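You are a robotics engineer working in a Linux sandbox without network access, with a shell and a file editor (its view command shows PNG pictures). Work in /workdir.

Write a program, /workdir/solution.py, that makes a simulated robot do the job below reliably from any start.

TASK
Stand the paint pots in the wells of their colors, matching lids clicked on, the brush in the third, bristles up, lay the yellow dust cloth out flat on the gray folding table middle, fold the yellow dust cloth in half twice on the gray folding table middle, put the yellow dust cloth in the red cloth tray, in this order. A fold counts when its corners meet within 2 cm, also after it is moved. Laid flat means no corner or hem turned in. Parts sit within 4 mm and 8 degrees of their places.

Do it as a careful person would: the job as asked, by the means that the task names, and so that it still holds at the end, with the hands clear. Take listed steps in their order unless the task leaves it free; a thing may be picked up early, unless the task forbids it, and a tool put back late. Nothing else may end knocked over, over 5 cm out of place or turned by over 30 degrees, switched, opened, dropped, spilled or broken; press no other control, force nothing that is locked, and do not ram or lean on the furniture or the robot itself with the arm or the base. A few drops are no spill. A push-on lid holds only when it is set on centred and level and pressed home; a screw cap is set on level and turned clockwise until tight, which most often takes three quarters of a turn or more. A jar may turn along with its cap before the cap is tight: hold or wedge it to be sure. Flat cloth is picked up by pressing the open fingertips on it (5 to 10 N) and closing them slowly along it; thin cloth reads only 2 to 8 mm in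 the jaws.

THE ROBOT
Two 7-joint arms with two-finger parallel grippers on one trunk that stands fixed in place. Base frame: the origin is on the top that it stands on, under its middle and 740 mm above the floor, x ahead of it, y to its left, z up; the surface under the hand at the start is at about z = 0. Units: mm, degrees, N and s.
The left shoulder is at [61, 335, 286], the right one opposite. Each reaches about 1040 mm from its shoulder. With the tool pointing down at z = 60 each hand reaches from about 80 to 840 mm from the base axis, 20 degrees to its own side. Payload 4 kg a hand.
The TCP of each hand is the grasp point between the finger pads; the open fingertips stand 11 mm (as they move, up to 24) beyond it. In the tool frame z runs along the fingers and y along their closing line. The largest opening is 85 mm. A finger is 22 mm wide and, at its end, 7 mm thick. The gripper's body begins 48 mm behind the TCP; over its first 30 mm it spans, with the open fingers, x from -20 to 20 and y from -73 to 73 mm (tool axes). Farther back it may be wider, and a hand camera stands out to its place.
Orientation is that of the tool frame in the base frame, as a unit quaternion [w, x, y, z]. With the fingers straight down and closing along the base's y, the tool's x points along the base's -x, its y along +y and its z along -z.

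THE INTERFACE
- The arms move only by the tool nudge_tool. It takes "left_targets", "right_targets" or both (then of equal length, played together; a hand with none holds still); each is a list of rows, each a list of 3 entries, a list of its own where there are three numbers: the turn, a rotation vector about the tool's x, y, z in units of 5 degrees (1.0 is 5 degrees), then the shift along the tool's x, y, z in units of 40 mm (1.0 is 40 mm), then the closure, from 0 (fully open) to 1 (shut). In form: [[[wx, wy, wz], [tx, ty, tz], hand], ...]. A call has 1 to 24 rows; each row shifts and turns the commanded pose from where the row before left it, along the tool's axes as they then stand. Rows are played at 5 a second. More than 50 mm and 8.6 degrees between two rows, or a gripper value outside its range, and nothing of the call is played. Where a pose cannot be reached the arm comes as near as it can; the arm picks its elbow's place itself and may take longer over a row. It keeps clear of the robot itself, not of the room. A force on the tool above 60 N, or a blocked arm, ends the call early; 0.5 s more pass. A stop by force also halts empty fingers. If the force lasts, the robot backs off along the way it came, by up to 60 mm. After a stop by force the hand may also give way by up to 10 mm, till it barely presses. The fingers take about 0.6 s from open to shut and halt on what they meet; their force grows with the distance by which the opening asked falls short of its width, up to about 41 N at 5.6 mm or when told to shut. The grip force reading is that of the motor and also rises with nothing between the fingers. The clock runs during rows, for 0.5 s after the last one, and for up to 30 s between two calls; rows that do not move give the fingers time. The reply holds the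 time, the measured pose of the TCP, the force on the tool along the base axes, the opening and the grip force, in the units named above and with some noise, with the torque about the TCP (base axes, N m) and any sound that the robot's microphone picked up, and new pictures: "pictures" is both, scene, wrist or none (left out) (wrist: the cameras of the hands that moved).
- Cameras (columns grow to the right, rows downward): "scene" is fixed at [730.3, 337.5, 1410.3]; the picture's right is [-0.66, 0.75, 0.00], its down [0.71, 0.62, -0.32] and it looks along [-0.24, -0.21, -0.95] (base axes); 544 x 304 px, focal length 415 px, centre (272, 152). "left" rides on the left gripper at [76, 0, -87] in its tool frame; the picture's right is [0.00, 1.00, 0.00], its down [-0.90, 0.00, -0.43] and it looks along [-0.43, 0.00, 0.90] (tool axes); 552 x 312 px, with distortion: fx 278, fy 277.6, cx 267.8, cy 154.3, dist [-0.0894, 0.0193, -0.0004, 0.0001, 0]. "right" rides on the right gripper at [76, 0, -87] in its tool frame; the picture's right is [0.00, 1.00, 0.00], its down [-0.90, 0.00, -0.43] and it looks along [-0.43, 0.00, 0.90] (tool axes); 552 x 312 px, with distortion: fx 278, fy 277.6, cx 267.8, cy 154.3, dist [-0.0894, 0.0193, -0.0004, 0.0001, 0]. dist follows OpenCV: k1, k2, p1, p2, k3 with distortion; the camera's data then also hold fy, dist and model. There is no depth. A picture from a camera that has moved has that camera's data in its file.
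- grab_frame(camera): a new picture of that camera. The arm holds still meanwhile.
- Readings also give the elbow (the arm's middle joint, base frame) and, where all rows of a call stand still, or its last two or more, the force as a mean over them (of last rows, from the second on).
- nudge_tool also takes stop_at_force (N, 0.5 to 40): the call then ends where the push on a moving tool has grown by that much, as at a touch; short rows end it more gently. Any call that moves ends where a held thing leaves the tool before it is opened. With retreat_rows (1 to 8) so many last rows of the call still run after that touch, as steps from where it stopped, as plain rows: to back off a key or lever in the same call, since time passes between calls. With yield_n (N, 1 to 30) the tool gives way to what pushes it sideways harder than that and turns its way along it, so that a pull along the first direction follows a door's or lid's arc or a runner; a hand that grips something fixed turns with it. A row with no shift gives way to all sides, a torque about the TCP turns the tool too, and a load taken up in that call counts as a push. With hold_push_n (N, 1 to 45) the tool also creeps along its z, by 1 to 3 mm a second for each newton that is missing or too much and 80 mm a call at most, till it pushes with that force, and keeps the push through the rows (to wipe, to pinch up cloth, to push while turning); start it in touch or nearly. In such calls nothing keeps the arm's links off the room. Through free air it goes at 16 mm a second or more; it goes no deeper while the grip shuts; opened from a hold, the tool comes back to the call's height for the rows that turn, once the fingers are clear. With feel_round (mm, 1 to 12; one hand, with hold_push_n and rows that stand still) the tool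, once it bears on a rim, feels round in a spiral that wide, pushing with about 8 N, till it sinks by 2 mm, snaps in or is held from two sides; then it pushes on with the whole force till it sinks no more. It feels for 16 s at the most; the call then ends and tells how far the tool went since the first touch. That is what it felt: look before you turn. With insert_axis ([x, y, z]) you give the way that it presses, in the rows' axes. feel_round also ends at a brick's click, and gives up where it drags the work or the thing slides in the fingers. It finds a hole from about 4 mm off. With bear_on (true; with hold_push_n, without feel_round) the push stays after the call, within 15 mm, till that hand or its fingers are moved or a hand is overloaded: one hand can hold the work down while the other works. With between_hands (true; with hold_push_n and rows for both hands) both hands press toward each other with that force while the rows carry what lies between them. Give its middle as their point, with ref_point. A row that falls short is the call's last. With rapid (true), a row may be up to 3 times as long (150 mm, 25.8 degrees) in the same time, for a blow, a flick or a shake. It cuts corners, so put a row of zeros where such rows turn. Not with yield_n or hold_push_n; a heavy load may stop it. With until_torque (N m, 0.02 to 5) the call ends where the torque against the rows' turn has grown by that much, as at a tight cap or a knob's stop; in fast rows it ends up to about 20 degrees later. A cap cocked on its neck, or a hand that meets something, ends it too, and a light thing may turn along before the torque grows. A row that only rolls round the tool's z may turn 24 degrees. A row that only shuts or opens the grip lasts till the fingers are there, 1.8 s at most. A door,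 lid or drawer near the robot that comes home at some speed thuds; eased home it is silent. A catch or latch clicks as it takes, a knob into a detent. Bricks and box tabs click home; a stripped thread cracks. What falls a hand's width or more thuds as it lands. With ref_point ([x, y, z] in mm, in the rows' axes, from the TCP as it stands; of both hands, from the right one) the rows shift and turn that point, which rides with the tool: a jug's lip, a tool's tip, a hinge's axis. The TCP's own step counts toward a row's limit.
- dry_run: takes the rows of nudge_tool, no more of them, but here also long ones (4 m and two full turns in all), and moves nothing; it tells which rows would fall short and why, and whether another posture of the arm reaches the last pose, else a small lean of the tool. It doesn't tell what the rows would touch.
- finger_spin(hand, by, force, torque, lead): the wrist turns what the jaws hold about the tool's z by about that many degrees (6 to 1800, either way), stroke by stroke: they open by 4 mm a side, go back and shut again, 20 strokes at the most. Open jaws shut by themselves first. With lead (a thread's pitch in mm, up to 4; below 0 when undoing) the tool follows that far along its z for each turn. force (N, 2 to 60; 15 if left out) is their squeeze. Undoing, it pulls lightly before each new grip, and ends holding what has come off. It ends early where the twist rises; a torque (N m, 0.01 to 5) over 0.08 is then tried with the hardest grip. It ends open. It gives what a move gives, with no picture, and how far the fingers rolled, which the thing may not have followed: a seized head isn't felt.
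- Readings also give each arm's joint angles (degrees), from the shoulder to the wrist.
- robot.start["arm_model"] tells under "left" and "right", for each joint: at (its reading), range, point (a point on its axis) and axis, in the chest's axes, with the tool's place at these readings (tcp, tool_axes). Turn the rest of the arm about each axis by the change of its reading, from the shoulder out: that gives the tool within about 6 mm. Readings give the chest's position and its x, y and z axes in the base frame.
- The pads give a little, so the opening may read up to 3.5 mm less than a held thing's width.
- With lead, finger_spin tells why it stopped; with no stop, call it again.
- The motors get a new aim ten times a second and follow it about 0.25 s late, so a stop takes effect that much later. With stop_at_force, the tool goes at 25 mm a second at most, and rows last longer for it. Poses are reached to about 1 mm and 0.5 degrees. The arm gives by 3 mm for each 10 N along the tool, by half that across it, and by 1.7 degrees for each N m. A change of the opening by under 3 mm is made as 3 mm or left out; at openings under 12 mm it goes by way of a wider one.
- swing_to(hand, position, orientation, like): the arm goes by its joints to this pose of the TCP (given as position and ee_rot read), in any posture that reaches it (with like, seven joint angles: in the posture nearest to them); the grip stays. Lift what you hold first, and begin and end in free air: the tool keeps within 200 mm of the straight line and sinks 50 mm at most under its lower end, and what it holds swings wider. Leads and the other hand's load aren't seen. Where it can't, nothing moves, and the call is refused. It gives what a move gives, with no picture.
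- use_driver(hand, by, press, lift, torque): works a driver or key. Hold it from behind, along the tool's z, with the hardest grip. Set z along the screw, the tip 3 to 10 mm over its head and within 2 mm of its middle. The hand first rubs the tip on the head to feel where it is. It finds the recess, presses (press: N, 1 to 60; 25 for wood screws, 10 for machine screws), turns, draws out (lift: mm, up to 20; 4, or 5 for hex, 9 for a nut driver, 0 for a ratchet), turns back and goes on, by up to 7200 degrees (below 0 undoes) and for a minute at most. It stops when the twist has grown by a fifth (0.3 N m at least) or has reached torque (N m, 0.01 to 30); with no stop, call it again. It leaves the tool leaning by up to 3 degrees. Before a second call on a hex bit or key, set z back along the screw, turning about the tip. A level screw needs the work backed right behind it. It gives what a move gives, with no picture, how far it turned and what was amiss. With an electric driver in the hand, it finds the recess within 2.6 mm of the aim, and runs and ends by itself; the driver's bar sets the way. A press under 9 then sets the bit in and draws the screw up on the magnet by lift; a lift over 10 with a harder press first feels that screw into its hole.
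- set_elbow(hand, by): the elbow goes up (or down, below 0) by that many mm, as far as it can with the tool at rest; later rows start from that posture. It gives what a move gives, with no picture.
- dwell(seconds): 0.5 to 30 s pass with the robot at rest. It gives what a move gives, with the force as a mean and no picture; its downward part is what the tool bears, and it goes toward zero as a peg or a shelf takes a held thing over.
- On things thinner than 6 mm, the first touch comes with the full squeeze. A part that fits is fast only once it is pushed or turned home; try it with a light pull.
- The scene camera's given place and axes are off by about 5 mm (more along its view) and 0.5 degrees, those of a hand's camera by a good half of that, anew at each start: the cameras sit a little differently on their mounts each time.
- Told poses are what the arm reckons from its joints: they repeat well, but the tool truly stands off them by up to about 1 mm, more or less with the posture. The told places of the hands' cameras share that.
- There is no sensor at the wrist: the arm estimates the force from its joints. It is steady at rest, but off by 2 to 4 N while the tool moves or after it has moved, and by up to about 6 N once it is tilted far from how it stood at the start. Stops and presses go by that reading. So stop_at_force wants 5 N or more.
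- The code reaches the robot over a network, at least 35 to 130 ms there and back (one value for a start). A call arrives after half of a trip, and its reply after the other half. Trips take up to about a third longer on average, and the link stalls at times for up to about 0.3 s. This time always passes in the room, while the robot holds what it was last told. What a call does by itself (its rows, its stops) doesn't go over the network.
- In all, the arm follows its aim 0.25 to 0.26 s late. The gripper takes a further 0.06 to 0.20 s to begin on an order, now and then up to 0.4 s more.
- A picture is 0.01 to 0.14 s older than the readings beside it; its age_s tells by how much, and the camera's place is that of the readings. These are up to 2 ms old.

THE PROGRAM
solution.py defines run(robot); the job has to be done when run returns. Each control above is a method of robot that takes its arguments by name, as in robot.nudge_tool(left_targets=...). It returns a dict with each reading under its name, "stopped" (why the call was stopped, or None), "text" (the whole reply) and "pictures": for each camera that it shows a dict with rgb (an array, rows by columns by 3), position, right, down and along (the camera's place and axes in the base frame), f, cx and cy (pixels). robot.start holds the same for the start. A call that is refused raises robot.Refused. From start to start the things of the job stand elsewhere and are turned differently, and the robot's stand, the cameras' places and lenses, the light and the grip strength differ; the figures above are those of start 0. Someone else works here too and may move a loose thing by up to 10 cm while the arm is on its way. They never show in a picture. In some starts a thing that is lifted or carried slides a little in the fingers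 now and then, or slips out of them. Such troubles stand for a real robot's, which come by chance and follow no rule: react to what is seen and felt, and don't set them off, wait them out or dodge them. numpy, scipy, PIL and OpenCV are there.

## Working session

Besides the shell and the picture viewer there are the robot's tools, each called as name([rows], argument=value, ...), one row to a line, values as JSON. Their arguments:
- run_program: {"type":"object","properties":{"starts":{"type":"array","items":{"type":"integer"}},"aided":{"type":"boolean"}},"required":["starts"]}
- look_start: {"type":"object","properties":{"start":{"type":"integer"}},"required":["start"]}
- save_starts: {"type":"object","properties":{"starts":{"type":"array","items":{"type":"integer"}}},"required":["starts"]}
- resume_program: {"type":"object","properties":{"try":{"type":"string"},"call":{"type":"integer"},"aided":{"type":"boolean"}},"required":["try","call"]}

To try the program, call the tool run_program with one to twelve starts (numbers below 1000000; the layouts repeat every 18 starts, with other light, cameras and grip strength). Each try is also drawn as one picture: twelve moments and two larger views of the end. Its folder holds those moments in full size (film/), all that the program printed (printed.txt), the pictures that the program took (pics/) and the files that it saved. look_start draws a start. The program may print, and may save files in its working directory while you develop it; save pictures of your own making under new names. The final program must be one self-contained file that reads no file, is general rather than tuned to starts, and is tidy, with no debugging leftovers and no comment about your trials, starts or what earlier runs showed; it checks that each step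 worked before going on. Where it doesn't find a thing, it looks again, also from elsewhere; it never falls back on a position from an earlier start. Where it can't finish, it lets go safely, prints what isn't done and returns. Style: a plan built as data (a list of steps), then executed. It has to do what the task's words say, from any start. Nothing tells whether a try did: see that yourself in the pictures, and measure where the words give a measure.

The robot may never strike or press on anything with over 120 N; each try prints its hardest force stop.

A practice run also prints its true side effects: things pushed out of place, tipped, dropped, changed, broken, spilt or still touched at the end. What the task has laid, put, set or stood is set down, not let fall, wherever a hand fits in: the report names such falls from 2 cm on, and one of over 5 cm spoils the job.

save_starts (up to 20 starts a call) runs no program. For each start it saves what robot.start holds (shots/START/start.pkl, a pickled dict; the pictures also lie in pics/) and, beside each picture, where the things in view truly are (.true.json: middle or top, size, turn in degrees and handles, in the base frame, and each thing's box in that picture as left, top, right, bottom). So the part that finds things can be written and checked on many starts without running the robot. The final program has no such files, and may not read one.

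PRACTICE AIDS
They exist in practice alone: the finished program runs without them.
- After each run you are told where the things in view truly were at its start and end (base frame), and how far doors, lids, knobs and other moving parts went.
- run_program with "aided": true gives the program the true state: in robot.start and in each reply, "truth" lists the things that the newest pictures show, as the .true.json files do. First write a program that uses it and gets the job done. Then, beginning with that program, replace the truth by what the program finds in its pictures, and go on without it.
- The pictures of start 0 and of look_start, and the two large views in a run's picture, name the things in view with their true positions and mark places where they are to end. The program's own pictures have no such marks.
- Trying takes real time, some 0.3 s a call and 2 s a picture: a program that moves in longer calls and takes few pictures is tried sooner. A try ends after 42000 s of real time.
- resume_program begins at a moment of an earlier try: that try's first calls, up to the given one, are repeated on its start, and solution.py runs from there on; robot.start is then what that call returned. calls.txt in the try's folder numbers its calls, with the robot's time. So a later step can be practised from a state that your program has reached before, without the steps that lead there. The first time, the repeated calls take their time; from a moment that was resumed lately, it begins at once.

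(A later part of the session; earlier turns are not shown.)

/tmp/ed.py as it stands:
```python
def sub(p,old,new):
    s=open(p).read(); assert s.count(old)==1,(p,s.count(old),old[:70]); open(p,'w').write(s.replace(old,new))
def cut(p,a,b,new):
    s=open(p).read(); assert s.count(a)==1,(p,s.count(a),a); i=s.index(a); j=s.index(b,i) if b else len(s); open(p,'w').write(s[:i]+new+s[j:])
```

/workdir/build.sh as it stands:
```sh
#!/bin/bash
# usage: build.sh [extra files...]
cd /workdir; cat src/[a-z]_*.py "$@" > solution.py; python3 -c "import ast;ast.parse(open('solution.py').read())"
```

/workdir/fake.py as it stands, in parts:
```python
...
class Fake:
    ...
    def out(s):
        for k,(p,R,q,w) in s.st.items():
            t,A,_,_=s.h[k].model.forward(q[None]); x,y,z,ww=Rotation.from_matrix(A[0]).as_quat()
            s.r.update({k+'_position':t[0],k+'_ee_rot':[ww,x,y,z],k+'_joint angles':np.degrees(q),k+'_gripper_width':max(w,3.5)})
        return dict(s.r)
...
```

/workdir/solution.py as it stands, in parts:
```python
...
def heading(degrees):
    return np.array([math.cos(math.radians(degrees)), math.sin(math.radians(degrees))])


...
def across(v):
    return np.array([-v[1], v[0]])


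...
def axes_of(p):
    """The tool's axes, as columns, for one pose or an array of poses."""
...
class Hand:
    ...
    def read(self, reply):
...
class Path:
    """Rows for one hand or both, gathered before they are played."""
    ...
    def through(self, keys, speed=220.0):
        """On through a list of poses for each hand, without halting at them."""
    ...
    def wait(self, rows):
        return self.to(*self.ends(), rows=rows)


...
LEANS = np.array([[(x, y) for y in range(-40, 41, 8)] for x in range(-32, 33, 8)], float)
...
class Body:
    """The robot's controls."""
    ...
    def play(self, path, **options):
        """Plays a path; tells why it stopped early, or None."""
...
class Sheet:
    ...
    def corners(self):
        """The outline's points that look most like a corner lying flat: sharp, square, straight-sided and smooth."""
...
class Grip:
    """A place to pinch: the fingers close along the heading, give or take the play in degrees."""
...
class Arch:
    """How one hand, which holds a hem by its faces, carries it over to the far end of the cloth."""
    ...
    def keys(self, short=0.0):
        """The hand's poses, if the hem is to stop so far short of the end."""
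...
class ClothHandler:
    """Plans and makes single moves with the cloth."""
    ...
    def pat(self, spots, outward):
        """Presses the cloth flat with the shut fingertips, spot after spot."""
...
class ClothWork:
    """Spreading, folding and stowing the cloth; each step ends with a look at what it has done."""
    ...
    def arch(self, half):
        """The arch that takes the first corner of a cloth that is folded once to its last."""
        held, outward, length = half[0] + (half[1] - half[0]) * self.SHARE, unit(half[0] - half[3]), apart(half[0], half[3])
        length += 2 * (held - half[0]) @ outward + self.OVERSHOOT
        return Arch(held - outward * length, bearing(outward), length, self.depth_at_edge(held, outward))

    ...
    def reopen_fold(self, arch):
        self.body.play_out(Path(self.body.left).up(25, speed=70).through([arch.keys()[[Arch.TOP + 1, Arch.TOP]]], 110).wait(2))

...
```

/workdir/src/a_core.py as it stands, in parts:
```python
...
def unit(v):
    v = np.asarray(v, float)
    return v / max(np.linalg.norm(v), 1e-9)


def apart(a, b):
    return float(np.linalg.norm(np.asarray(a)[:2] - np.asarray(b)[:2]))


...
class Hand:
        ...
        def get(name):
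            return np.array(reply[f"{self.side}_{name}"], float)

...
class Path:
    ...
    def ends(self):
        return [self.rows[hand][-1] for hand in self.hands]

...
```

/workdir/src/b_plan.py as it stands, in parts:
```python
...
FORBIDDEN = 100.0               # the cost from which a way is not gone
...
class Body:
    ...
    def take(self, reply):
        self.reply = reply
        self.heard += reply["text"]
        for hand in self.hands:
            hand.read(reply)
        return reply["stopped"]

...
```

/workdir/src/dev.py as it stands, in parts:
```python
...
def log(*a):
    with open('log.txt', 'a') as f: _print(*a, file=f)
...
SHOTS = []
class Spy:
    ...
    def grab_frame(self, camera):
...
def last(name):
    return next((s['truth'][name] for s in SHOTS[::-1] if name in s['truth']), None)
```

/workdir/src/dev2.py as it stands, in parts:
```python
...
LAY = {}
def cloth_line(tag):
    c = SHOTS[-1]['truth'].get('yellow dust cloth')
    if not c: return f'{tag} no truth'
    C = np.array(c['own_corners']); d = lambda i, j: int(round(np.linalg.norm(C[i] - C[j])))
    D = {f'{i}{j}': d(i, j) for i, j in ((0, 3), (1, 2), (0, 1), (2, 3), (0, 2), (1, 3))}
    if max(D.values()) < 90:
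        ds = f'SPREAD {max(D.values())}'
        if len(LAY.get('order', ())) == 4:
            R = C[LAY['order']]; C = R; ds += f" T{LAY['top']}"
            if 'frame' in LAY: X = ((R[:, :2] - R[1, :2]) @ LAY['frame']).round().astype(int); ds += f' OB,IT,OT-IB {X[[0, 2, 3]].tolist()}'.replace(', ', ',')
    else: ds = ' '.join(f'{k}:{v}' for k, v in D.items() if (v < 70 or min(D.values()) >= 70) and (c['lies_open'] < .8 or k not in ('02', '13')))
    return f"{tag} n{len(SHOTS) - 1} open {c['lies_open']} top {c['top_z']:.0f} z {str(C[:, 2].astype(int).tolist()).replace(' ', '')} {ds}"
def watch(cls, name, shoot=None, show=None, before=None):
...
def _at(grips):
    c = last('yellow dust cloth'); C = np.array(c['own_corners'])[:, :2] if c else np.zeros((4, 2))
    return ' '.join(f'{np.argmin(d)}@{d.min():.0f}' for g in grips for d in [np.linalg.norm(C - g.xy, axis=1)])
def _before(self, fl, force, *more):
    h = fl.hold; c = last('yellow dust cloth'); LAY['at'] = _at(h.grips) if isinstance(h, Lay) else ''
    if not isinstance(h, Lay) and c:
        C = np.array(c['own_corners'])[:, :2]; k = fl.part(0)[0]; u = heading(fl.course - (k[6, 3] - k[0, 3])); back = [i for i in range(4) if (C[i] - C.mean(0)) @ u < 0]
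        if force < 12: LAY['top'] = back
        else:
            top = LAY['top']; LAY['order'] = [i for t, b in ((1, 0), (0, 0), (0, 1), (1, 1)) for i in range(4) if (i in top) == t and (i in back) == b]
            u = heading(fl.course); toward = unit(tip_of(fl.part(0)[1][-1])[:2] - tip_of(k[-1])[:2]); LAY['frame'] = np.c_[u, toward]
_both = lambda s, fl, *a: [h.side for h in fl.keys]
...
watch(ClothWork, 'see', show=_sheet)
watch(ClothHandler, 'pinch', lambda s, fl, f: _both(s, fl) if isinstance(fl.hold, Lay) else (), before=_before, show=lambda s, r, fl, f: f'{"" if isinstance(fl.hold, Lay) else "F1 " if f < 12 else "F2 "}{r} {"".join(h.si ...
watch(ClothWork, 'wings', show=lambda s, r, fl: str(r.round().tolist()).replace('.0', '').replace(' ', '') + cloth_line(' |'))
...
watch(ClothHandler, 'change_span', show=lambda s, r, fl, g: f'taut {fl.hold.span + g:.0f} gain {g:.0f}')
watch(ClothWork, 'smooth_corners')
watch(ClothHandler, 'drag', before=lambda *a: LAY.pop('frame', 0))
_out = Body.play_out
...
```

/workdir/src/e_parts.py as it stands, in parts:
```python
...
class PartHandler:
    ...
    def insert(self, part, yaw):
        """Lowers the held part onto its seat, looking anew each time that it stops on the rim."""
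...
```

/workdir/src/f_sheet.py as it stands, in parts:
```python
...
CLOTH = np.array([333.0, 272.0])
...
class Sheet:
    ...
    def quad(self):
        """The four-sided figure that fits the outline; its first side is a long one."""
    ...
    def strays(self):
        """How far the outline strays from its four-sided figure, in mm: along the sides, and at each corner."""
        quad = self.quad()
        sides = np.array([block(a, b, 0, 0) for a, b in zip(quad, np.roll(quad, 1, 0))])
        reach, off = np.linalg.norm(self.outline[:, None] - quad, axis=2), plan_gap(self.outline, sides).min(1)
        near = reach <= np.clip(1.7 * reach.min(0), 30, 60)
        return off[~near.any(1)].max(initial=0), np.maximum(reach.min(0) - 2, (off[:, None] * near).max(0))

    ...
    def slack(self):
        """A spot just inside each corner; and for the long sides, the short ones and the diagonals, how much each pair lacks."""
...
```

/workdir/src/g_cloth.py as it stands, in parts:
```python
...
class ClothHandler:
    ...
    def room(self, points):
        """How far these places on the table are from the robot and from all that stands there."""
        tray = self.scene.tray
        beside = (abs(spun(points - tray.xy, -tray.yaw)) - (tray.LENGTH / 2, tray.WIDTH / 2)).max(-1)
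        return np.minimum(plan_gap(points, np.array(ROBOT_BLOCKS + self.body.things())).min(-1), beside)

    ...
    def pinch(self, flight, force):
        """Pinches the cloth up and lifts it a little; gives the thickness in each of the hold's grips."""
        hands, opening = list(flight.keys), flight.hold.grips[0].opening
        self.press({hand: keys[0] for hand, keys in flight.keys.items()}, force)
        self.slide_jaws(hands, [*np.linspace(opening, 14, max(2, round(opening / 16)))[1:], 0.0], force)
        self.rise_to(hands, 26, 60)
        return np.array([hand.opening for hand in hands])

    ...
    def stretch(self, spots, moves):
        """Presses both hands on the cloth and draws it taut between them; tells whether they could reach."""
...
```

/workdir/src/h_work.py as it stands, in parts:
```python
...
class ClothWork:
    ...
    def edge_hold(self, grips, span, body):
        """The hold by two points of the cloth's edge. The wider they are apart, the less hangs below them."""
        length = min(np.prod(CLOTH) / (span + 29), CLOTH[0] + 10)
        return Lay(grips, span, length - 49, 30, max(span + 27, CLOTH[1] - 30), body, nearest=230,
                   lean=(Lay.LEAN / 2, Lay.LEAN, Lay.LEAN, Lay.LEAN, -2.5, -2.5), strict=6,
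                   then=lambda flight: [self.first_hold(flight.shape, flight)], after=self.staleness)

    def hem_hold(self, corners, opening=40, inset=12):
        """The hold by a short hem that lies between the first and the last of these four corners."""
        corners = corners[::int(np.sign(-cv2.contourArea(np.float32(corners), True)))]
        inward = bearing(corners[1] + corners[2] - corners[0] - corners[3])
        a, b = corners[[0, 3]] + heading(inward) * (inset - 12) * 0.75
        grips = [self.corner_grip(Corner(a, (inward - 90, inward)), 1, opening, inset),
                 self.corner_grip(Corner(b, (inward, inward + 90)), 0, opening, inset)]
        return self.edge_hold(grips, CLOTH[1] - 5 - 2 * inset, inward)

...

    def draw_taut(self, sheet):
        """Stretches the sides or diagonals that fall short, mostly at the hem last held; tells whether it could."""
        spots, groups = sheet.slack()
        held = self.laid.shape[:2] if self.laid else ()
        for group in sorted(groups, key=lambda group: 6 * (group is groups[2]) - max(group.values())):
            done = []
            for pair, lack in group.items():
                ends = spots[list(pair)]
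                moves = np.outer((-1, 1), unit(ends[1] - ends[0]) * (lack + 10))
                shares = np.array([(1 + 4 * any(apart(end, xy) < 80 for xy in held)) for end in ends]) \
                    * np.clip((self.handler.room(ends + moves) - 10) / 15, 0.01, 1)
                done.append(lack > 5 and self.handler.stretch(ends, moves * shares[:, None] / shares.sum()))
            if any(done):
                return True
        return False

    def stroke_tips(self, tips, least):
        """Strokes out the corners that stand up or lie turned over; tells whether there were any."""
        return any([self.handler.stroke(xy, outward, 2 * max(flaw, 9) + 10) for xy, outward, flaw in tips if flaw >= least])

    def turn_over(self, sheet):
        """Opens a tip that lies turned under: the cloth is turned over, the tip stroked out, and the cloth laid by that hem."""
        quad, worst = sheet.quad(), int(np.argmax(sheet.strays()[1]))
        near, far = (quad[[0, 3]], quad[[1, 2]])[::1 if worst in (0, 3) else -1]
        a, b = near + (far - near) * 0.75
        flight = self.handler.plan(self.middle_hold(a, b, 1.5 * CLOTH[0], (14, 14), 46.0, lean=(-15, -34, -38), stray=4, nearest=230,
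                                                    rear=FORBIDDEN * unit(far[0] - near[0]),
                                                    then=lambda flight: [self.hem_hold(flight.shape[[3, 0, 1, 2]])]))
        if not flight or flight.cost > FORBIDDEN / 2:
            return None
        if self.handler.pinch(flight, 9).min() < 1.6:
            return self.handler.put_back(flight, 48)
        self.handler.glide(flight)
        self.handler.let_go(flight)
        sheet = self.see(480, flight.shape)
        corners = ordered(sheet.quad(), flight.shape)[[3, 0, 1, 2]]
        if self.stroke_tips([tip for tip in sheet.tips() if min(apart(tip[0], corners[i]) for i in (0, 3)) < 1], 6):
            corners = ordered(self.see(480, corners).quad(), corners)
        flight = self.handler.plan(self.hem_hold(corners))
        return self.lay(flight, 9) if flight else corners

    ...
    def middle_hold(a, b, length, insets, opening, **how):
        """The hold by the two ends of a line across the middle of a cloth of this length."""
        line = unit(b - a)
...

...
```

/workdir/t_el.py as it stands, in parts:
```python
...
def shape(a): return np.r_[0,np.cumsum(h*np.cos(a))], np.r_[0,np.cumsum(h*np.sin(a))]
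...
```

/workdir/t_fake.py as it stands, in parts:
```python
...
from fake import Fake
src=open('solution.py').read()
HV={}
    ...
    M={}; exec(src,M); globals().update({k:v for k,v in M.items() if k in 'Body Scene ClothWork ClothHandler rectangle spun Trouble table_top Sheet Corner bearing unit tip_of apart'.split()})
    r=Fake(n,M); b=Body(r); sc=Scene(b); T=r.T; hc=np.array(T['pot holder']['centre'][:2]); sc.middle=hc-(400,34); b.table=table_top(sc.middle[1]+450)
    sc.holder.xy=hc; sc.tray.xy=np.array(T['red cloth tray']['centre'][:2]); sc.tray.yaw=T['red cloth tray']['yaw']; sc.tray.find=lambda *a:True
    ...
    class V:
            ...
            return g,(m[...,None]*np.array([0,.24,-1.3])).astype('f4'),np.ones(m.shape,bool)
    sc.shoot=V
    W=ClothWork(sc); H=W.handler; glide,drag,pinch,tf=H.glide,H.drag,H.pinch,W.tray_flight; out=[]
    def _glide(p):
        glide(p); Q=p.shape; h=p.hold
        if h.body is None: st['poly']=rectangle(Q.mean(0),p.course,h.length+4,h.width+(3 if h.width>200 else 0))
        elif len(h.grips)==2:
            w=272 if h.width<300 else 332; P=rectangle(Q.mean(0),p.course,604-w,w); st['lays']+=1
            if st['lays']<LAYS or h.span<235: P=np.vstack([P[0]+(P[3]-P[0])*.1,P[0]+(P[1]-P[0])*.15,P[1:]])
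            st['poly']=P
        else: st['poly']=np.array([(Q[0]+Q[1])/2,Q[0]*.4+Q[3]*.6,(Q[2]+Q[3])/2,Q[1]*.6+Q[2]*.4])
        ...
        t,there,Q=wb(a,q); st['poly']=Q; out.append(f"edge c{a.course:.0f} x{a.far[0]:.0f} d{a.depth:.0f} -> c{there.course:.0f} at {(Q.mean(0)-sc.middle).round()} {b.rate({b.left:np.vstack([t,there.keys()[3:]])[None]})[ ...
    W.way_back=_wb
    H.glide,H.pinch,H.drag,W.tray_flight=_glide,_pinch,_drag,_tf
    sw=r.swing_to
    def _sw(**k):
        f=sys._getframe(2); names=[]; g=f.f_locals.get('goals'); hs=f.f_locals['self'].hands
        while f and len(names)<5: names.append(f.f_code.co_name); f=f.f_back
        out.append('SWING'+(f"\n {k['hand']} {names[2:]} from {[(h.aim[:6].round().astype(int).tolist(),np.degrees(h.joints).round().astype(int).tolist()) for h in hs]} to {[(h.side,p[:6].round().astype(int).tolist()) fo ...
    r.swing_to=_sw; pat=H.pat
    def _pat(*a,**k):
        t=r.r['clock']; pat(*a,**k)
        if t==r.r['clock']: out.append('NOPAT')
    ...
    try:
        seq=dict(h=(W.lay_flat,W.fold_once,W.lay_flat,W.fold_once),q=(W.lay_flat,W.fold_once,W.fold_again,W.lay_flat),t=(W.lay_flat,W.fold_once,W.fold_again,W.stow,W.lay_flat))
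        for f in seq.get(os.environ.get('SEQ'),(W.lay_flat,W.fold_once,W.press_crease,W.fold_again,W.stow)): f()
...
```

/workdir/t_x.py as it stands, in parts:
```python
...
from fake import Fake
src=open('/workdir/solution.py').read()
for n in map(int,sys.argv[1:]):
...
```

```bash
cd /workdir; python3 - <<'E'
import sys; sys.path.insert(0,'/tmp')
from ed import *
f='/workdir/t_fake.py'
sub(f,"P=np.vstack([P[0]+(P[3]-P[0])*.1,P[0]+(P[1]-P[0])*.15,P[1:]])","""
                P=np.roll(P,-int(os.environ.get('K',0)),0); P=np.vstack([P[0]+unit(P[3]-P[0])*30,P[0]+unit(P[1]-P[0])*30,P[1:]])
            elif os.environ.get('SLACK'): st['true']=P.copy(); P[:2]+=(P[[3,2]]-P[:2])*[[.05],[.1]]""")
sub(f,"    W.way_back=_wb\n","""    W.way_back=_wb
    def spy(o,name,then=None):
        f=getattr(o,name)
        def g(*a):
            t=r.r['clock']; x=f(*a); out.append(f"{name} {x if isinstance(x,bool) else x is not None} {r.r['clock']-t:.0f}s")
            if then and x: then()
            return x
        setattr(o,name,g)
    spy(H,'stretch',lambda:st.update(poly=st.get('true',st['poly']))); spy(H,'stroke'); spy(W,'turn_over')
""")
sub(f,"seq=dict(","seq=dict(l=(W.lay_flat,),")
E
(SEQ=l LAYS=2 python3 t_fake.py 1 6 7 15 > /tmp/a.txt 2>&1; SEQ=l LAYS=2 K=2 python3 t_fake.py 3 6 15 >> /tmp/a.txt 2>&1) &  (SEQ=l SLACK=1 python3 t_fake.py 0 2 6 9 11 > /tmp/b.txt 2>&1;  SEQ=l LAYS=2 K=3 python3 t_fake.py 2 6 >> /tmp/b.txt 2>&1); wait; cat /tmp/a.txt /tmp/b.txt
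```

```text
1  [200 100] 201 s | 2c s243 2@33 3@35: 11 at [230 130] c-45 o0.05 6s | stroke True 12s | fold: 27 at [210 100] c-60 o0.00 20s | 2c s243: 32 at [290 220] c150 o0.33 7s | turn_over True 68s | 2c s243: 12 at [270 130] c-30 o0.11 5s
6  [200 150] 164 s | 2c s243 2@32 3@31: 9 at [230 120] c-45 o0.05 6s | stroke True 12s | fold: 23 at [230  90] c-60 o0.03 8s | 2c s243: 19 at [290  60] c90 o0.26 5s | turn_over True 70s
7  [200 150] 184 s | 2c s304 3@35 1@34: 22 at [270 120] c135 o0.11 25s | stroke True 13s | fold: 20 at [270  60] c-105 o0.11 30s | SWING | SWING | 2c s243: 15 at [290  90] c45 o0.19 10s | turn_over True 85s
15  [200 150] 140 s | 2c s243 2@36 3@32: 16 at [210 120] c-45 o0.04 5s | stroke True 12s | turn_over False 0s | 2c s304: 21 at [250 150] c-30 o0.04 10s
3  [250  50] 157 s | 2c s191 0@57 1@38: 12 at [230 -40] c60 o0.15 5s | stroke True 10s | fold: 7 at [270 110] c-60 o0.03 5s | 2c s243: 8 at [250  20] c75 o0.02 5s | turn_over True 69s
6  [200 150] 132 s | 2c s243 2@32 3@31: 9 at [230 120] c-45 o0.05 5s | stroke True 13s | turn_over False 0s | 2c s243: 9 at [230 120] c-45 o0.05 11s
15  [200 150] 129 s | 2c s243 2@36 3@32: 16 at [210 120] c-45 o0.04 5s | stroke True 13s | turn_over False 0s | 2c s243: 15 at [210 120] c-45 o0.04 10s
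0  [200 100] 101 s | 2c s243 2@25 3@34: 9 at [230 100] c-45 o0.03 7s | stretch True 22s | stretch False 0s
2  [150 100] 98 s | 2c s243 2@33 3@27: 21 at [210 100] c-45 o0.07 4s | SWING | stretch True 30s | stretch False 0s
6  [200 150] 101 s | 2c s243 2@32 3@31: 9 at [230 120] c-45 o0.05 5s | stretch True 22s | stretch False 0s
9  [150  50] 86 s | 2c s243 2@32 3@33: 21 at [250  20] c-90 o0.14 8s | stretch False 0s | stretch True 12s
11  [250 150] 88 s | 2c s243 2@33 3@35: 11 at [250 150] c-30 o0.01 8s | stretch True 18s | stretch False 0s
2  [150 100] 140 s | 2c s243 2@33 3@27: 21 at [210 100] c-45 o0.07 4s | stroke True 15s | turn_over False 0s | 2c s243: 13 at [230 100] c-45 o0.11 10s
6  [200 150] 174 s | 2c s243 2@32 3@31: 9 at [230 120] c-45 o0.05 5s | stroke True 11s | fold: 16 at [250  60] c45 o0.11 11s | 2c s243: 15 at [230 120] c-60 o0.04 8s | turn_over True 78s
```

```bash
cd /workdir; cat > /tmp/e3.py <<'E'
import sys; sys.path.insert(0,'/tmp')
from ed import *
f='src/h_work.py'
cut(f,"    def draw_taut(self, sheet):","    def stroke_tips(self",'''    def stretch_side(self, ends, lack):
        """Stretches a line between two corners, or else as much of it as can be reached from the end that was last held."""
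        held = np.array([bool(self.laid) and min(apart(end, xy) for xy in self.laid.shape[:2]) < 80 for end in ends])
        moves = np.outer((-1, 1), unit(ends[1] - ends[0]) * (lack + 10))
        for cuts in np.array([(0, 0), (0, 0.28), (0.28, 0), (0, 0.52), (0.52, 0)]):
            spots = ends + (ends[::-1] - ends) * cuts[:, None]
            shares = (1 + 4 * (held & (cuts == 0))) * np.clip((self.handler.room(spots + moves) - 10) / 15, 0.01, 1)
            if (held.all() or not (cuts * held).any()) and self.handler.stretch(spots, moves * shares[:, None] / shares.sum()):
                return True
        return False

    def draw_taut(self, sheet):
        """Stretches the sides or the diagonals that fall short the most; tells whether it could."""
        spots, groups = sheet.slack()
        groups.sort(key=lambda group: 6 * ((0, 2) in group) - max(group.values()))
        return any(any([self.stretch_side(spots[list(pair)], lack) for pair, lack in group.items() if lack > 5]) for group in groups)

''')
cut(f,"    def turn_over(self, sheet):","        if self.handler.pinch(flight, 9).min() < 1.6:",'''    def turning_holds(self, quad, corner):
        """The holds that turn most of the cloth over and leave this corner uncovered."""
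        for step, share in ((1, 0.74), (1, 0.63), (-1, 0.68)):
            near, far = np.roll(quad, -corner, 0)[::step * (-1) ** corner].take([[0, 3], [1, 2]] - np.int_(step * (-1) ** corner < 0), 0)
            yield self.middle_hold(*near + (far - near) * share, 2 * share * apart(near[0], far[0]), (14, 14), 46.0, lean=(-10, -20),
                                   strict=30, stray=4, nearest=230, rear=FORBIDDEN * unit(far[0] - near[0]),
                                   then=lambda flight: [self.hem_hold(flight.shape[[3, 0, 1, 2]])])

    def turn_over(self, sheet):
        """Opens a tip that lies turned under: the cloth is turned over, the tip stroked out, and the cloth laid by that hem."""
        flights = map(self.handler.plan, self.turning_holds(sheet.quad(), int(np.argmax(sheet.strays()[1]))))
        flight = next((flight for flight in flights if flight and flight.cost < 40), None)
        if not flight:
            return None
''')
sub(f,"""        for step, share in ((1, 0.74), (1, 0.63), (-1, 0.68)):
            near, far = np.roll(quad, -corner, 0)[::step * (-1) ** corner].take([[0, 3], [1, 2]] - np.int_(step * (-1) ** corner < 0), 0)
""","""        for way, share in ((1, 0.74), (1, 0.63), (-1, 0.68)):
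            step = way * (-1) ** corner
            near, far = quad.take(corner + step * np.array([(0, -1), (1, 2)]), 0, mode="wrap")
""")
sub(f,'''"""The hold by a short hem that lies''','''"""The hold by the hem that lies''')
sub(f,"return self.edge_hold(grips, CLOTH[1] - 5 - 2 * inset, inward)","return self.edge_hold(grips, CLOTH[int(apart(a, b) < 300)] - 5 - 2 * inset, inward)")
E
python3 /tmp/e3.py; ./build.sh; (SEQ=l LAYS=2 python3 t_fake.py 1 6 7 15 > /tmp/a.txt 2>&1; SEQ=l LAYS=2 K=2 python3 t_fake.py 3 6 15 >> /tmp/a.txt 2>&1) &  (SEQ=l SLACK=1 python3 t_fake.py 0 2 6 9 11 > /tmp/b.txt 2>&1;  SEQ=l LAYS=2 K=3 python3 t_fake.py 2 6 >> /tmp/b.txt 2>&1; SEQ=l LAYS=2 K=1 python3 t_fake.py 2 6 >> /tmp/b.txt 2>&1); wait; cat /tmp/a.txt /tmp/b.txt
```

```text
1  [200 100] 199 s | 2c s243 2@33 3@35: 11 at [230 130] c-45 o0.05 5s | stroke True 12s | fold: 27 at [210 100] c-60 o0.00 12s | 2c s243: 32 at [290 220] c150 o0.33 7s | turn_over True 66s | 2c s243: 12 at [270 130] c-30 o0.11 4s
6  [200 150] 163 s | 2c s243 2@32 3@31: 9 at [230 120] c-45 o0.05 5s | stroke True 12s | fold: 19 at [210 120] c-60 o0.00 8s | 2c s243: 19 at [290  60] c90 o0.26 5s | turn_over True 67s
7  [200 150] 178 s | 2c s304 3@35 1@34: 22 at [270 120] c135 o0.11 22s | stroke True 13s | fold: 21 at [250  90] c-90 o0.00 23s | 2c s243: 17 at [290  90] c45 o0.19 5s | turn_over True 79s
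15  [200 150] 198 s | 2c s243 2@36 3@32: 16 at [210 120] c-45 o0.04 5s | stroke True 12s | fold: 31 at [230 120] c-60 o0.00 12s | 2c s243: 34 at [310 270] c165 o0.40 7s | turn_over True 66s | 2c s243: 18 at [290 210] c-15 o0.20 13s
3  [250  50] 151 s | 2c s191 0@57 1@38: 12 at [230 -40] c60 o0.15 5s | stroke True 10s | fold: 5 at [250  50] c-90 o0.00 5s | 2c s243: 10 at [250  20] c90 o0.00 5s | turn_over True 63s
6  [200 150] 162 s | 2c s243 2@32 3@31: 9 at [230 120] c-45 o0.05 5s | stroke True 13s | fold: 7 at [250 150] c135 o0.02 5s | 2c s243: 9 at [230 120] c-45 o0.05 5s | turn_over True 65s
15  [200 150] 158 s | 2c s243 2@36 3@32: 16 at [210 120] c-45 o0.04 5s | stroke True 13s | fold: 9 at [250 150] c135 o0.02 6s | 2c s243: 15 at [210 120] c-45 o0.04 5s | turn_over True 63s
0  [200 100] 112 s | 2c s243 2@25 3@34: 9 at [230 100] c-45 o0.03 6s | stretch True 22s | stretch False 0s | stretch True 13s
2  [150 100] 112 s | 2c s243 2@33 3@27: 21 at [210 100] c-45 o0.07 4s | SWING | stretch True 30s | stretch False 0s | stretch True 15s
6  [200 150] 113 s | 2c s243 2@32 3@31: 9 at [230 120] c-45 o0.05 5s | stretch True 22s | stretch False 0s | stretch True 13s
9  [150  50] 86 s | 2c s243 2@32 3@33: 21 at [250  20] c-90 o0.14 7s | stretch False 0s | stretch False 0s | stretch False 0s | stretch True 12s
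11  [250 150] 104 s | 2c s243 2@33 3@35: 11 at [250 150] c-30 o0.01 7s | stretch True 18s | stretch False 0s | stretch False 0s | stretch True 15s
2  [150 100] 171 s | 2c s243 2@33 3@27: 21 at [210 100] c-45 o0.07 4s | stroke True 15s | fold: 8 at [250  70] c120 o0.12 5s | 2c s243: 12 at [230 100] c-45 o0.11 4s | turn_over True 74s
6  [200 150] 158 s | 2c s243 2@32 3@31: 9 at [230 120] c-45 o0.05 5s | stroke True 11s | fold: 7 at [250 150] c135 o0.02 5s | 2c s243: 9 at [230 120] c-45 o0.05 5s | turn_over True 63s
2  [150 100] 156 s | 2c s243 2@33 3@27: 21 at [210 100] c-45 o0.07 4s | stroke True 17s | fold: 27 at [210 100] c-60 o0.02 9s | 2c s243: 21 at [270  70] c30 o0.25 4s | turn_over True 64s
6  [200 150] 173 s | 2c s243 2@32 3@31: 9 at [230 120] c-45 o0.05 5s | stroke True 17s | fold: 19 at [210 120] c-60 o0.00 8s | 2c s243: 19 at [290  60] c90 o0.26 5s | turn_over True 71s
```

```bash
cd /workdir; python3 - <<'E'
import sys; sys.path.insert(0,'/tmp')
from ed import *
f='src/dev2.py'
sub(f,"watch(ClothWork, 'smooth_corners')\n","""watch(ClothHandler, 'stretch', show=lambda s, r, sp, mv: f'{r} {_at([Grip(x, 0, 0) for x in sp])} by {np.linalg.norm(mv, axis=1).round().astype(int)}')
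watch(ClothHandler, 'stroke', show=lambda s, r, xy, o, n: f'{r} {_at([Grip(xy, 0, 0)])} len {n:.0f}')
watch(ClothWork, 'turn_over', show=lambda s, r, *a: r is not None)
_left = lambda *a: ['left']
_held = lambda s, *a: s.body.left.opening
watch(ClothHandler, 'take_edge', _left, _held)
watch(ClothHandler, 'tow', _left, _held)
watch(ClothWork, 'reopen_fold', _left, _held)
watch(ClothWork, 'close_fold', _left, _held)
def _planned(self, arch, quarter):
    c = last('yellow dust cloth'); half = self.corners
    if c and len(LAY.get('top', ())) == 2:
        C = np.array(c['own_corners'])[:, :2]; held = np.argsort(np.linalg.norm(C - half[0], axis=1))[:2]
        LAY['order'] = [i for t, h in ((0, 0), (1, 0), (1, 1), (0, 1)) for i in range(4) if (i in LAY['top']) == t and (i in held) == h]
    LAY['side'] = np.sign(across(heading(arch.course)) @ (half[0] - half[1]))
def _framed(self, r, arch, quarter):
    u = heading(r[1].course); LAY['frame'] = np.c_[-u, across(u) * LAY['side']]; LAY['corner'] = r[2][3]
    return f"c{arch.course:.0f}->{r[1].course:.0f} depth {arch.depth:.0f} len {arch.length:.0f} open side {'cam' if LAY['side'] < 0 else 'far'}"
watch(ClothWork, 'way_back', before=_planned, show=_framed)
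""")
sub(f,"watch(ClothHandler, 'drag', before=lambda *a: LAY.pop('frame', 0))","watch(ClothHandler, 'drag', before=lambda *a: (LAY.pop('frame', 0), LAY.pop('corner', 0)))")
sub(f,"""    return f"{tag} n{len(SHOTS) - 1} open""","""    if 'corner' in LAY and len(LAY.get('order', ())) == 4:
        R = np.array(c['own_corners'])[LAY['order']]
        ds = (f'SPREAD {max(D.values())} ' * (max(D.values()) < 90) + 'OB,IB,IT,OT ' + str(np.c_[(R[:, :2] - LAY['corner']) @ LAY['frame'], R[:, 2]].round().astype(int).tolist())).replace(', ', ',')
    return f"{tag} n{len(SHOTS) - 1} open""")
cut(f,"        else:\n            top = LAY['top']","_both =","")
sub(f,"""f'{"" if isinstance(fl.hold, Lay) else "F1 " if f < 12 else "F2 "}{r}""","""f'{"" if isinstance(fl.hold, Lay) else "F1 "}{r}""")
E
cat > src/x15.py <<'E'
LIST = [163, 164, 172, 228, 181, 182, 168, 186, 177, 169, 165, 162]
CAP = 640
def vary(V):
    ClothWork.SHARE = (0.5, 0.38, 0.46, 0.3, 0.38, 0.5)[V] if V < 6 else 0.42
    ClothWork.BACK = 1.5 * (V % 2)
    ClothHandler.TILT = (0.7, 0.0)[V % 2]
    if V in (1, 4):
        plain = ClothHandler.tow
        def tow(self, keys):
            body, hand = self.body, self.body.left
            down = (axes_of(hand.aim).T @ (0, 0, -1.0)).tolist()
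            try:
                body.play(Path(hand).wait(6), hold_push_n=10, insert_axis=down)
            except body.robot.Refused as r:
                log('EV refused', r); return plain(self, keys)
            body.play(Path(hand).through([keys + np.eye(7)[2] * (hand.aim[2] - keys[0, 2])], 90).wait(1), hold_push_n=10, insert_axis=down)
        ClothHandler.tow = tow; watch(ClothHandler, 'tow', _left, _held)
    close, folded = ClothWork.close_fold, ClothWork.lies_folded
    def close_fold(self, arch):
        close(self, arch)
        if V >= 6: return
        base, leans = arch.far.copy(), Arch.LEANS.copy()
        trials = [(0.82, 48, 0), (1.2, 48, 0), (1.07, 36, 0), (1.07, 48, 8)]
        for height, lean, over in trials[V % 4:] + trials[:V % 4] + [(1.07, 48, 0)]:
            self.reopen_fold(arch); c = last('yellow dust cloth')
            if c and 'corner' in LAY and len(LAY.get('order', ())) == 4:
                off = np.array(c['own_corners'])[LAY['order'][:2], :2].mean(0) - LAY['corner']
                if np.linalg.norm(off) < 60: arch.far = base + off - heading(arch.course) * over
            Arch.HEIGHT, Arch.LEANS = height, np.minimum(leans, lean); log('EV try', height, lean, over)
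            close(self, arch)
            Arch.HEIGHT, Arch.LEANS = 1.07, leans
    def lies_folded(self, corners, *limits):
        ok = folded(self, corners, *limits)
        if not self.floor:
            log('EV lies_folded', ok)
            if V in (0, 3, 4):
                a, b = self.corners[:2]; line, outward = unit(b - a), unit(a + b - self.corners[2] - self.corners[3])
                self.handler.pat(np.linspace(a + line * 13, b - line * 13, 6) - outward * 8, outward)
                folded(self, self.corners, *limits)
            return ok or V < 6
        return ok
    ClothWork.close_fold, ClothWork.lies_folded = close_fold, lies_folded
E
./build.sh src/dev.py src/x15.py src/dev2.py; cat > /tmp/t_dev.py <<'E'
import sys,os
sys.path.insert(0,'/workdir')
src=open('/workdir/t_fake.py').read().replace("b=Body(r);","os.chdir('/tmp/fk'); M['CAP']=1e9; M['vary'](int(os.environ.get('V0',0))); b=Body(M['spied'](r));").replace("sc.shoot=V","sc.shoot=lambda *a:(b.robot.grab_frame('left'),V())[1]").replace("src=open('solution.py')","src=open('/workdir/solution.py')")
os.makedirs('/tmp/fk',exist_ok=True)
exec(src)
E
rm -f /tmp/fk/*; V0=4 python3 /tmp/t_dev.py 1; grep -E "^EV" /tmp/fk/log.txt | cut -c1-170;  rm -f /tmp/fk/*; V0=7 LAYS=2 SLACK=1 python3 /tmp/t_dev.py 6; grep -E "^EV" /tmp/fk/log.txt | cut -c1-100 | head -24
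```

```text
1  [200 100] 329 s | 2c s243 2@33 3@35: 11 at [230 130] c-45 o0.05 5s | fold: 2 at [240 100] c-30 o0.00 3s | edge c95 x384 d26 -> c95 at [ 30. -30.] 0 3s | tray:2
EV 10 see [224,186,169,169] w61.8 c64.4 | n1 open 0.32 top 73 z [1,11,3,1] 03:154 12:197 01:133 23:225 02:202 13:274
EV 20 pinch [3.5 3.5] rl o40 2@33 3@35 span 243 cost 11 at [230 130] c-45 | n3 open 0.32 top 73 z [1,11,3,1] 03:154 12:197 01:133 23:225 02:202 13:274
EV 40 change_span taut 263 gain 20 
EV 53 glide [3.5, 3.5] | n4 open 0.32 top 73 z [1,11,3,1] 03:154 12:197 01:133 23:225 02:202 13:274
EV 69 see [332,273,332,273] w0.0 c1.3 | n5 open 0.32 top 73 z [1,11,3,1] 03:154 12:197 01:133 23:225 02:202 13:274
EV 78 pinch F1 [3.5 3.5] rl o46  span 243 cost 2 at [240 100] c-30 
EV 80 change_span taut 243 gain 0 
EV 86 glide [3.5, 3.5] | n6 open 0.32 top 73 z [1,11,3,1] 03:154 12:197 01:133 23:225 02:202 13:274
EV 95 see [276,166,276,166] w0.1 c1.1 | n7 open 0.32 top 73 z [1,11,3,1] 03:154 12:197 01:133 23:225 02:202 13:274
EV 133 see [276,166,276,166] w0.1 c1.1 | n8 open 0.32 top 73 z [1,11,3,1] 03:154 12:197 01:133 23:225 02:202 13:274
EV 145 drag  
EV 147 see [276,167,276,167] w0.3 c0.9 | n9 open 0.32 top 73 z [1,11,3,1] 03:154 12:197 01:133 23:225 02:202 13:274
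EV 158 drag  
EV 164 see [276,167,276,167] w0.3 c0.9 | n10 open 0.32 top 73 z [1,11,3,1] 03:154 12:197 01:133 23:225 02:202 13:274
EV 164 way_back c95->95 depth 26 len 279 open side far 
EV 172 take_edge 3.5 | n11 open 0.32 top 73 z [1,11,3,1] OB,IB,IT,OT [[9,-45,3],[-37,-265,1],[-154,-165,1],[-188,-36,11]]
EV 184 tow 3.5 | n12 open 0.32 top 73 z [1,11,3,1] OB,IB,IT,OT [[9,-45,3],[-37,-265,1],[-154,-165,1],[-188,-36,11]]
EV 187 reopen_fold 3.5 | n13 open 0.32 top 73 z [1,11,3,1] OB,IB,IT,OT [[9,-45,3],[-37,-265,1],[-154,-165,1],[-188,-36,11]]
EV 190 close_fold 3.5 | n14 open 0.32 top 73 z [1,11,3,1] OB,IB,IT,OT [[9,-45,3],[-37,-265,1],[-154,-165,1],[-188,-36,11]]
EV 193 reopen_fold 3.5 | n15 open 0.32 top 73 z [1,11,3,1] OB,IB,IT,OT [[9,-45,3],[-37,-265,1],[-154,-165,1],[-188,-36,11]]
EV try 0.82 48 0
EV 197 close_fold 3.5 | n16 open 0.32 top 73 z [1,11,3,1] OB,IB,IT,OT [[9,-45,3],[-37,-265,1],[-154,-165,1],[-188,-36,11]]
EV 200 reopen_fold 3.5 | n17 open 0.32 top 73 z [1,11,3,1] OB,IB,IT,OT [[9,-45,3],[-37,-265,1],[-154,-165,1],[-188,-36,11]]
EV try 1.2 48 0
EV 204 close_fold 3.5 | n18 open 0.32 top 73 z [1,11,3,1] OB,IB,IT,OT [[9,-45,3],[-37,-265,1],[-154,-165,1],[-188,-36,11]]
EV 207 reopen_fold 3.5 | n19 open 0.32 top 73 z [1,11,3,1] OB,IB,IT,OT [[9,-45,3],[-37,-265,1],[-154,-165,1],[-188,-36,11]]
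EV try 1.07 36 0
EV 210 close_fold 3.5 | n20 open 0.32 top 73 z [1,11,3,1] OB,IB,IT,OT [[9,-45,3],[-37,-265,1],[-154,-165,1],[-188,-36,11]]
EV 213 reopen_fold 3.5 | n21 open 0.32 top 73 z [1,11,3,1] OB,IB,IT,OT [[9,-45,3],[-37,-265,1],[-154,-165,1],[-188,-36,11]]
EV try 1.07 48 8
EV 217 close_fold 3.5 | n22 open 0.32 top 73 z [1,11,3,1] OB,IB,IT,OT [[9,-45,3],[-37,-265,1],[-154,-165,1],[-188,-36,11]]
EV 220 reopen_fold 3.5 | n23 open 0.32 top 73 z [1,11,3,1] OB,IB,IT,OT [[9,-45,3],[-37,-265,1],[-154,-165,1],[-188,-36,11]]
EV try 1.07 48 0
EV 223 close_fold 3.5 | n24 open 0.32 top 73 z [1,11,3,1] OB,IB,IT,OT [[9,-45,3],[-37,-265,1],[-154,-165,1],[-188,-36,11]]
EV 232 see [167,138,167,138] w0.3 c1.0 | n25 open 0.32 top 73 z [1,11,3,1] OB,IB,IT,OT [[9,-45,3],[-37,-265,1],[-154,-165,1],[-188,-36,11]]
EV lies_folded True
EV 263 see [167,138,167,138] w0.3 c1.0 | n26 open 0.32 top 73 z [1,11,3,1] OB,IB,IT,OT [[9,-45,3],[-37,-265,1],[-154,-165,1],[-188,-36,11]]
EV 280 drag  
EV 288 see [167,138,167,138] w0.2 c1.0 | n28 open 0.32 top 73 z [1,11,3,1] 03:154 12:197 01:133 23:225 02:202 13:274
EV 298 drag  
EV 300 see [167,138,167,138] w0.2 c1.0 | n29 open 0.32 top 73 z [1,11,3,1] 03:154 12:197 01:133 23:225 02:202 13:274
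EV 310 take_edge 3.5 | n30 open 0.32 top 73 z [1,11,3,1] 03:154 12:197 01:133 23:225 02:202 13:274
EV stow [3.5]  | n31 open 0.32 top 73 z [1,11,3,1] 03:154 12:197 01:133 23:225 02:202 13:274
EV 329 see [169,139,169,139] w0.2 c1.2 | n32 open 0.32 top 73 z [1,11,3,1] 03:154 12:197 01:133 23:225 02:202 13:274
6  [200 150] 397 s | 2c s243 2@32 3@31: 9 at [230 120] c-45 o0.05 5s | stroke True 12s | fold: 19 at [210 120] c-60 o0.00 7s | 2c s243: 19 at [290  60] c90 o0.26 5s | turn_over True 67s | stretch False 0s | stretch False 0s | stretch True 14s | stretch True 15s | fold: 7 at [200 150] c-45 o0.00 4s | edge c105 x432 d25 -> c105 at [ 30. -30.] 0 3s | tray:2
EV 12 see [245,141,234,155] w66.9 c74.1 | n1 open 0.28 top 68 z [1,23,9,3] 03:152 12:162 01:133 23:1
EV 23 pinch [3.5 3.5] rl o40 2@32 3@31 span 243 cost 9 at [230 120] c-45 | n3 open 0.28 top 68 z [1,
EV 44 change_span taut 263 gain 20 
EV 54 glide [3.5, 3.5] | n4 open 0.28 top 68 z [1,23,9,3] 03:152 12:162 01:133 23:189 02:157 13:269
EV 71 see [333,272,331,273] w0.3 c18.5 | n5 open 0.28 top 68 z [1,23,9,3] 03:152 12:162 01:133 23:18
EV 83 stroke True 3@81 len 47 
EV 88 see [332,272,332,272] w0.3 c18.7 | n6 open 0.28 top 68 z [1,23,9,3] 03:152 12:162 01:133 23:18
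EV 97 pinch F1 [3.5 3.5] rl o46  span 242 cost 19 at [210 120] c-60 
EV 100 change_span taut 242 gain 0 
EV 106 glide [3.5, 3.5] | n7 open 0.28 top 68 z [1,23,9,3] 03:152 12:162 01:133 23:189 02:157 13:269
EV 117 see [275,246,275,246] w0.1 c1.2 | n8 open 0.28 top 68 z [1,23,9,3] 03:152 12:162 01:133 23:18
EV 129 pinch [3.5 3.5] lr o40 0@121 1@67 span 243 cost 19 at [290  60] c90 | n10 open 0.28 top 68 z 
EV 139 change_span taut 267 gain 24 
EV 147 glide [3.5, 3.5] | n11 open 0.28 top 68 z [1,23,9,3] 03:152 12:162 01:133 23:189 02:157 13:26
EV 154 turn_over True 
EV 163 see [315,272,299,272] w0.3 c0.9 | n12 open 0.28 top 68 z [1,23,9,3] 03:152 12:162 01:133 23:1
EV 163 stretch False 1@71 2@95 by [23  5] 
EV 163 stretch False 1@71 2@30 by [23  5] 
EV 177 stretch True 1@71 2@65 by [23  5] 
EV 193 stretch True 3@153 3@132 by [ 7 37] 
EV 198 see [332,272,332,272] w0.0 c0.9 | n13 open 0.28 top 68 z [1,23,9,3] 03:152 12:162 01:133 23:1
EV 207 pinch F1 [3.5 3.5] lr o46  span 242 cost 7 at [200 150] c-45 
EV 209 change_span taut 242 gain 0 
EV 218 glide [3.5, 3.5] | n14 open 0.28 top 68 z [1,23,9,3] 03:152 12:162 01:133 23:189 02:157 13:26rm: cannot remove '/tmp/fk/x_start12': Is a directory
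rm: cannot remove '/tmp/fk/x_start120': Is a directory
rm: cannot remove '/tmp/fk/x_start138': Is a directory
rm: cannot remove '/tmp/fk/x_start156': Is a directory
rm: cannot remove '/tmp/fk/x_start174': Is a directory
rm: cannot remove '/tmp/fk/x_start192': Is a directory
rm: cannot remove '/tmp/fk/x_start210': Is a directory
rm: cannot remove '/tmp/fk/x_start28': Is a directory
rm: cannot remove '/tmp/fk/x_start46': Is a directory
rm: cannot remove '/tmp/fk/x_start48': Is a directory
rm: cannot remove '/tmp/fk/x_start6': Is a directory
rm: cannot remove '/tmp/fk/x_start64': Is a directory
rm: cannot remove '/tmp/fk/x_start84': Is a directory
rm: cannot remove '/tmp/fk/x_start12': Is a directory
rm: cannot remove '/tmp/fk/x_start120': Is a directory
rm: cannot remove '/tmp/fk/x_start138': Is a directory
rm: cannot remove '/tmp/fk/x_start156': Is a directory
rm: cannot remove '/tmp/fk/x_start174': Is a directory
rm: cannot remove '/tmp/fk/x_start192': Is a directory
rm: cannot remove '/tmp/fk/x_start210': Is a directory
rm: cannot remove '/tmp/fk/x_start28': Is a directory
rm: cannot remove '/tmp/fk/x_start46': Is a directory
rm: cannot remove '/tmp/fk/x_start48': Is a directory
rm: cannot remove '/tmp/fk/x_start6': Is a directory
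rm: cannot remove '/tmp/fk/x_start64': Is a directory
rm: cannot remove '/tmp/fk/x_start84': Is a directory
```

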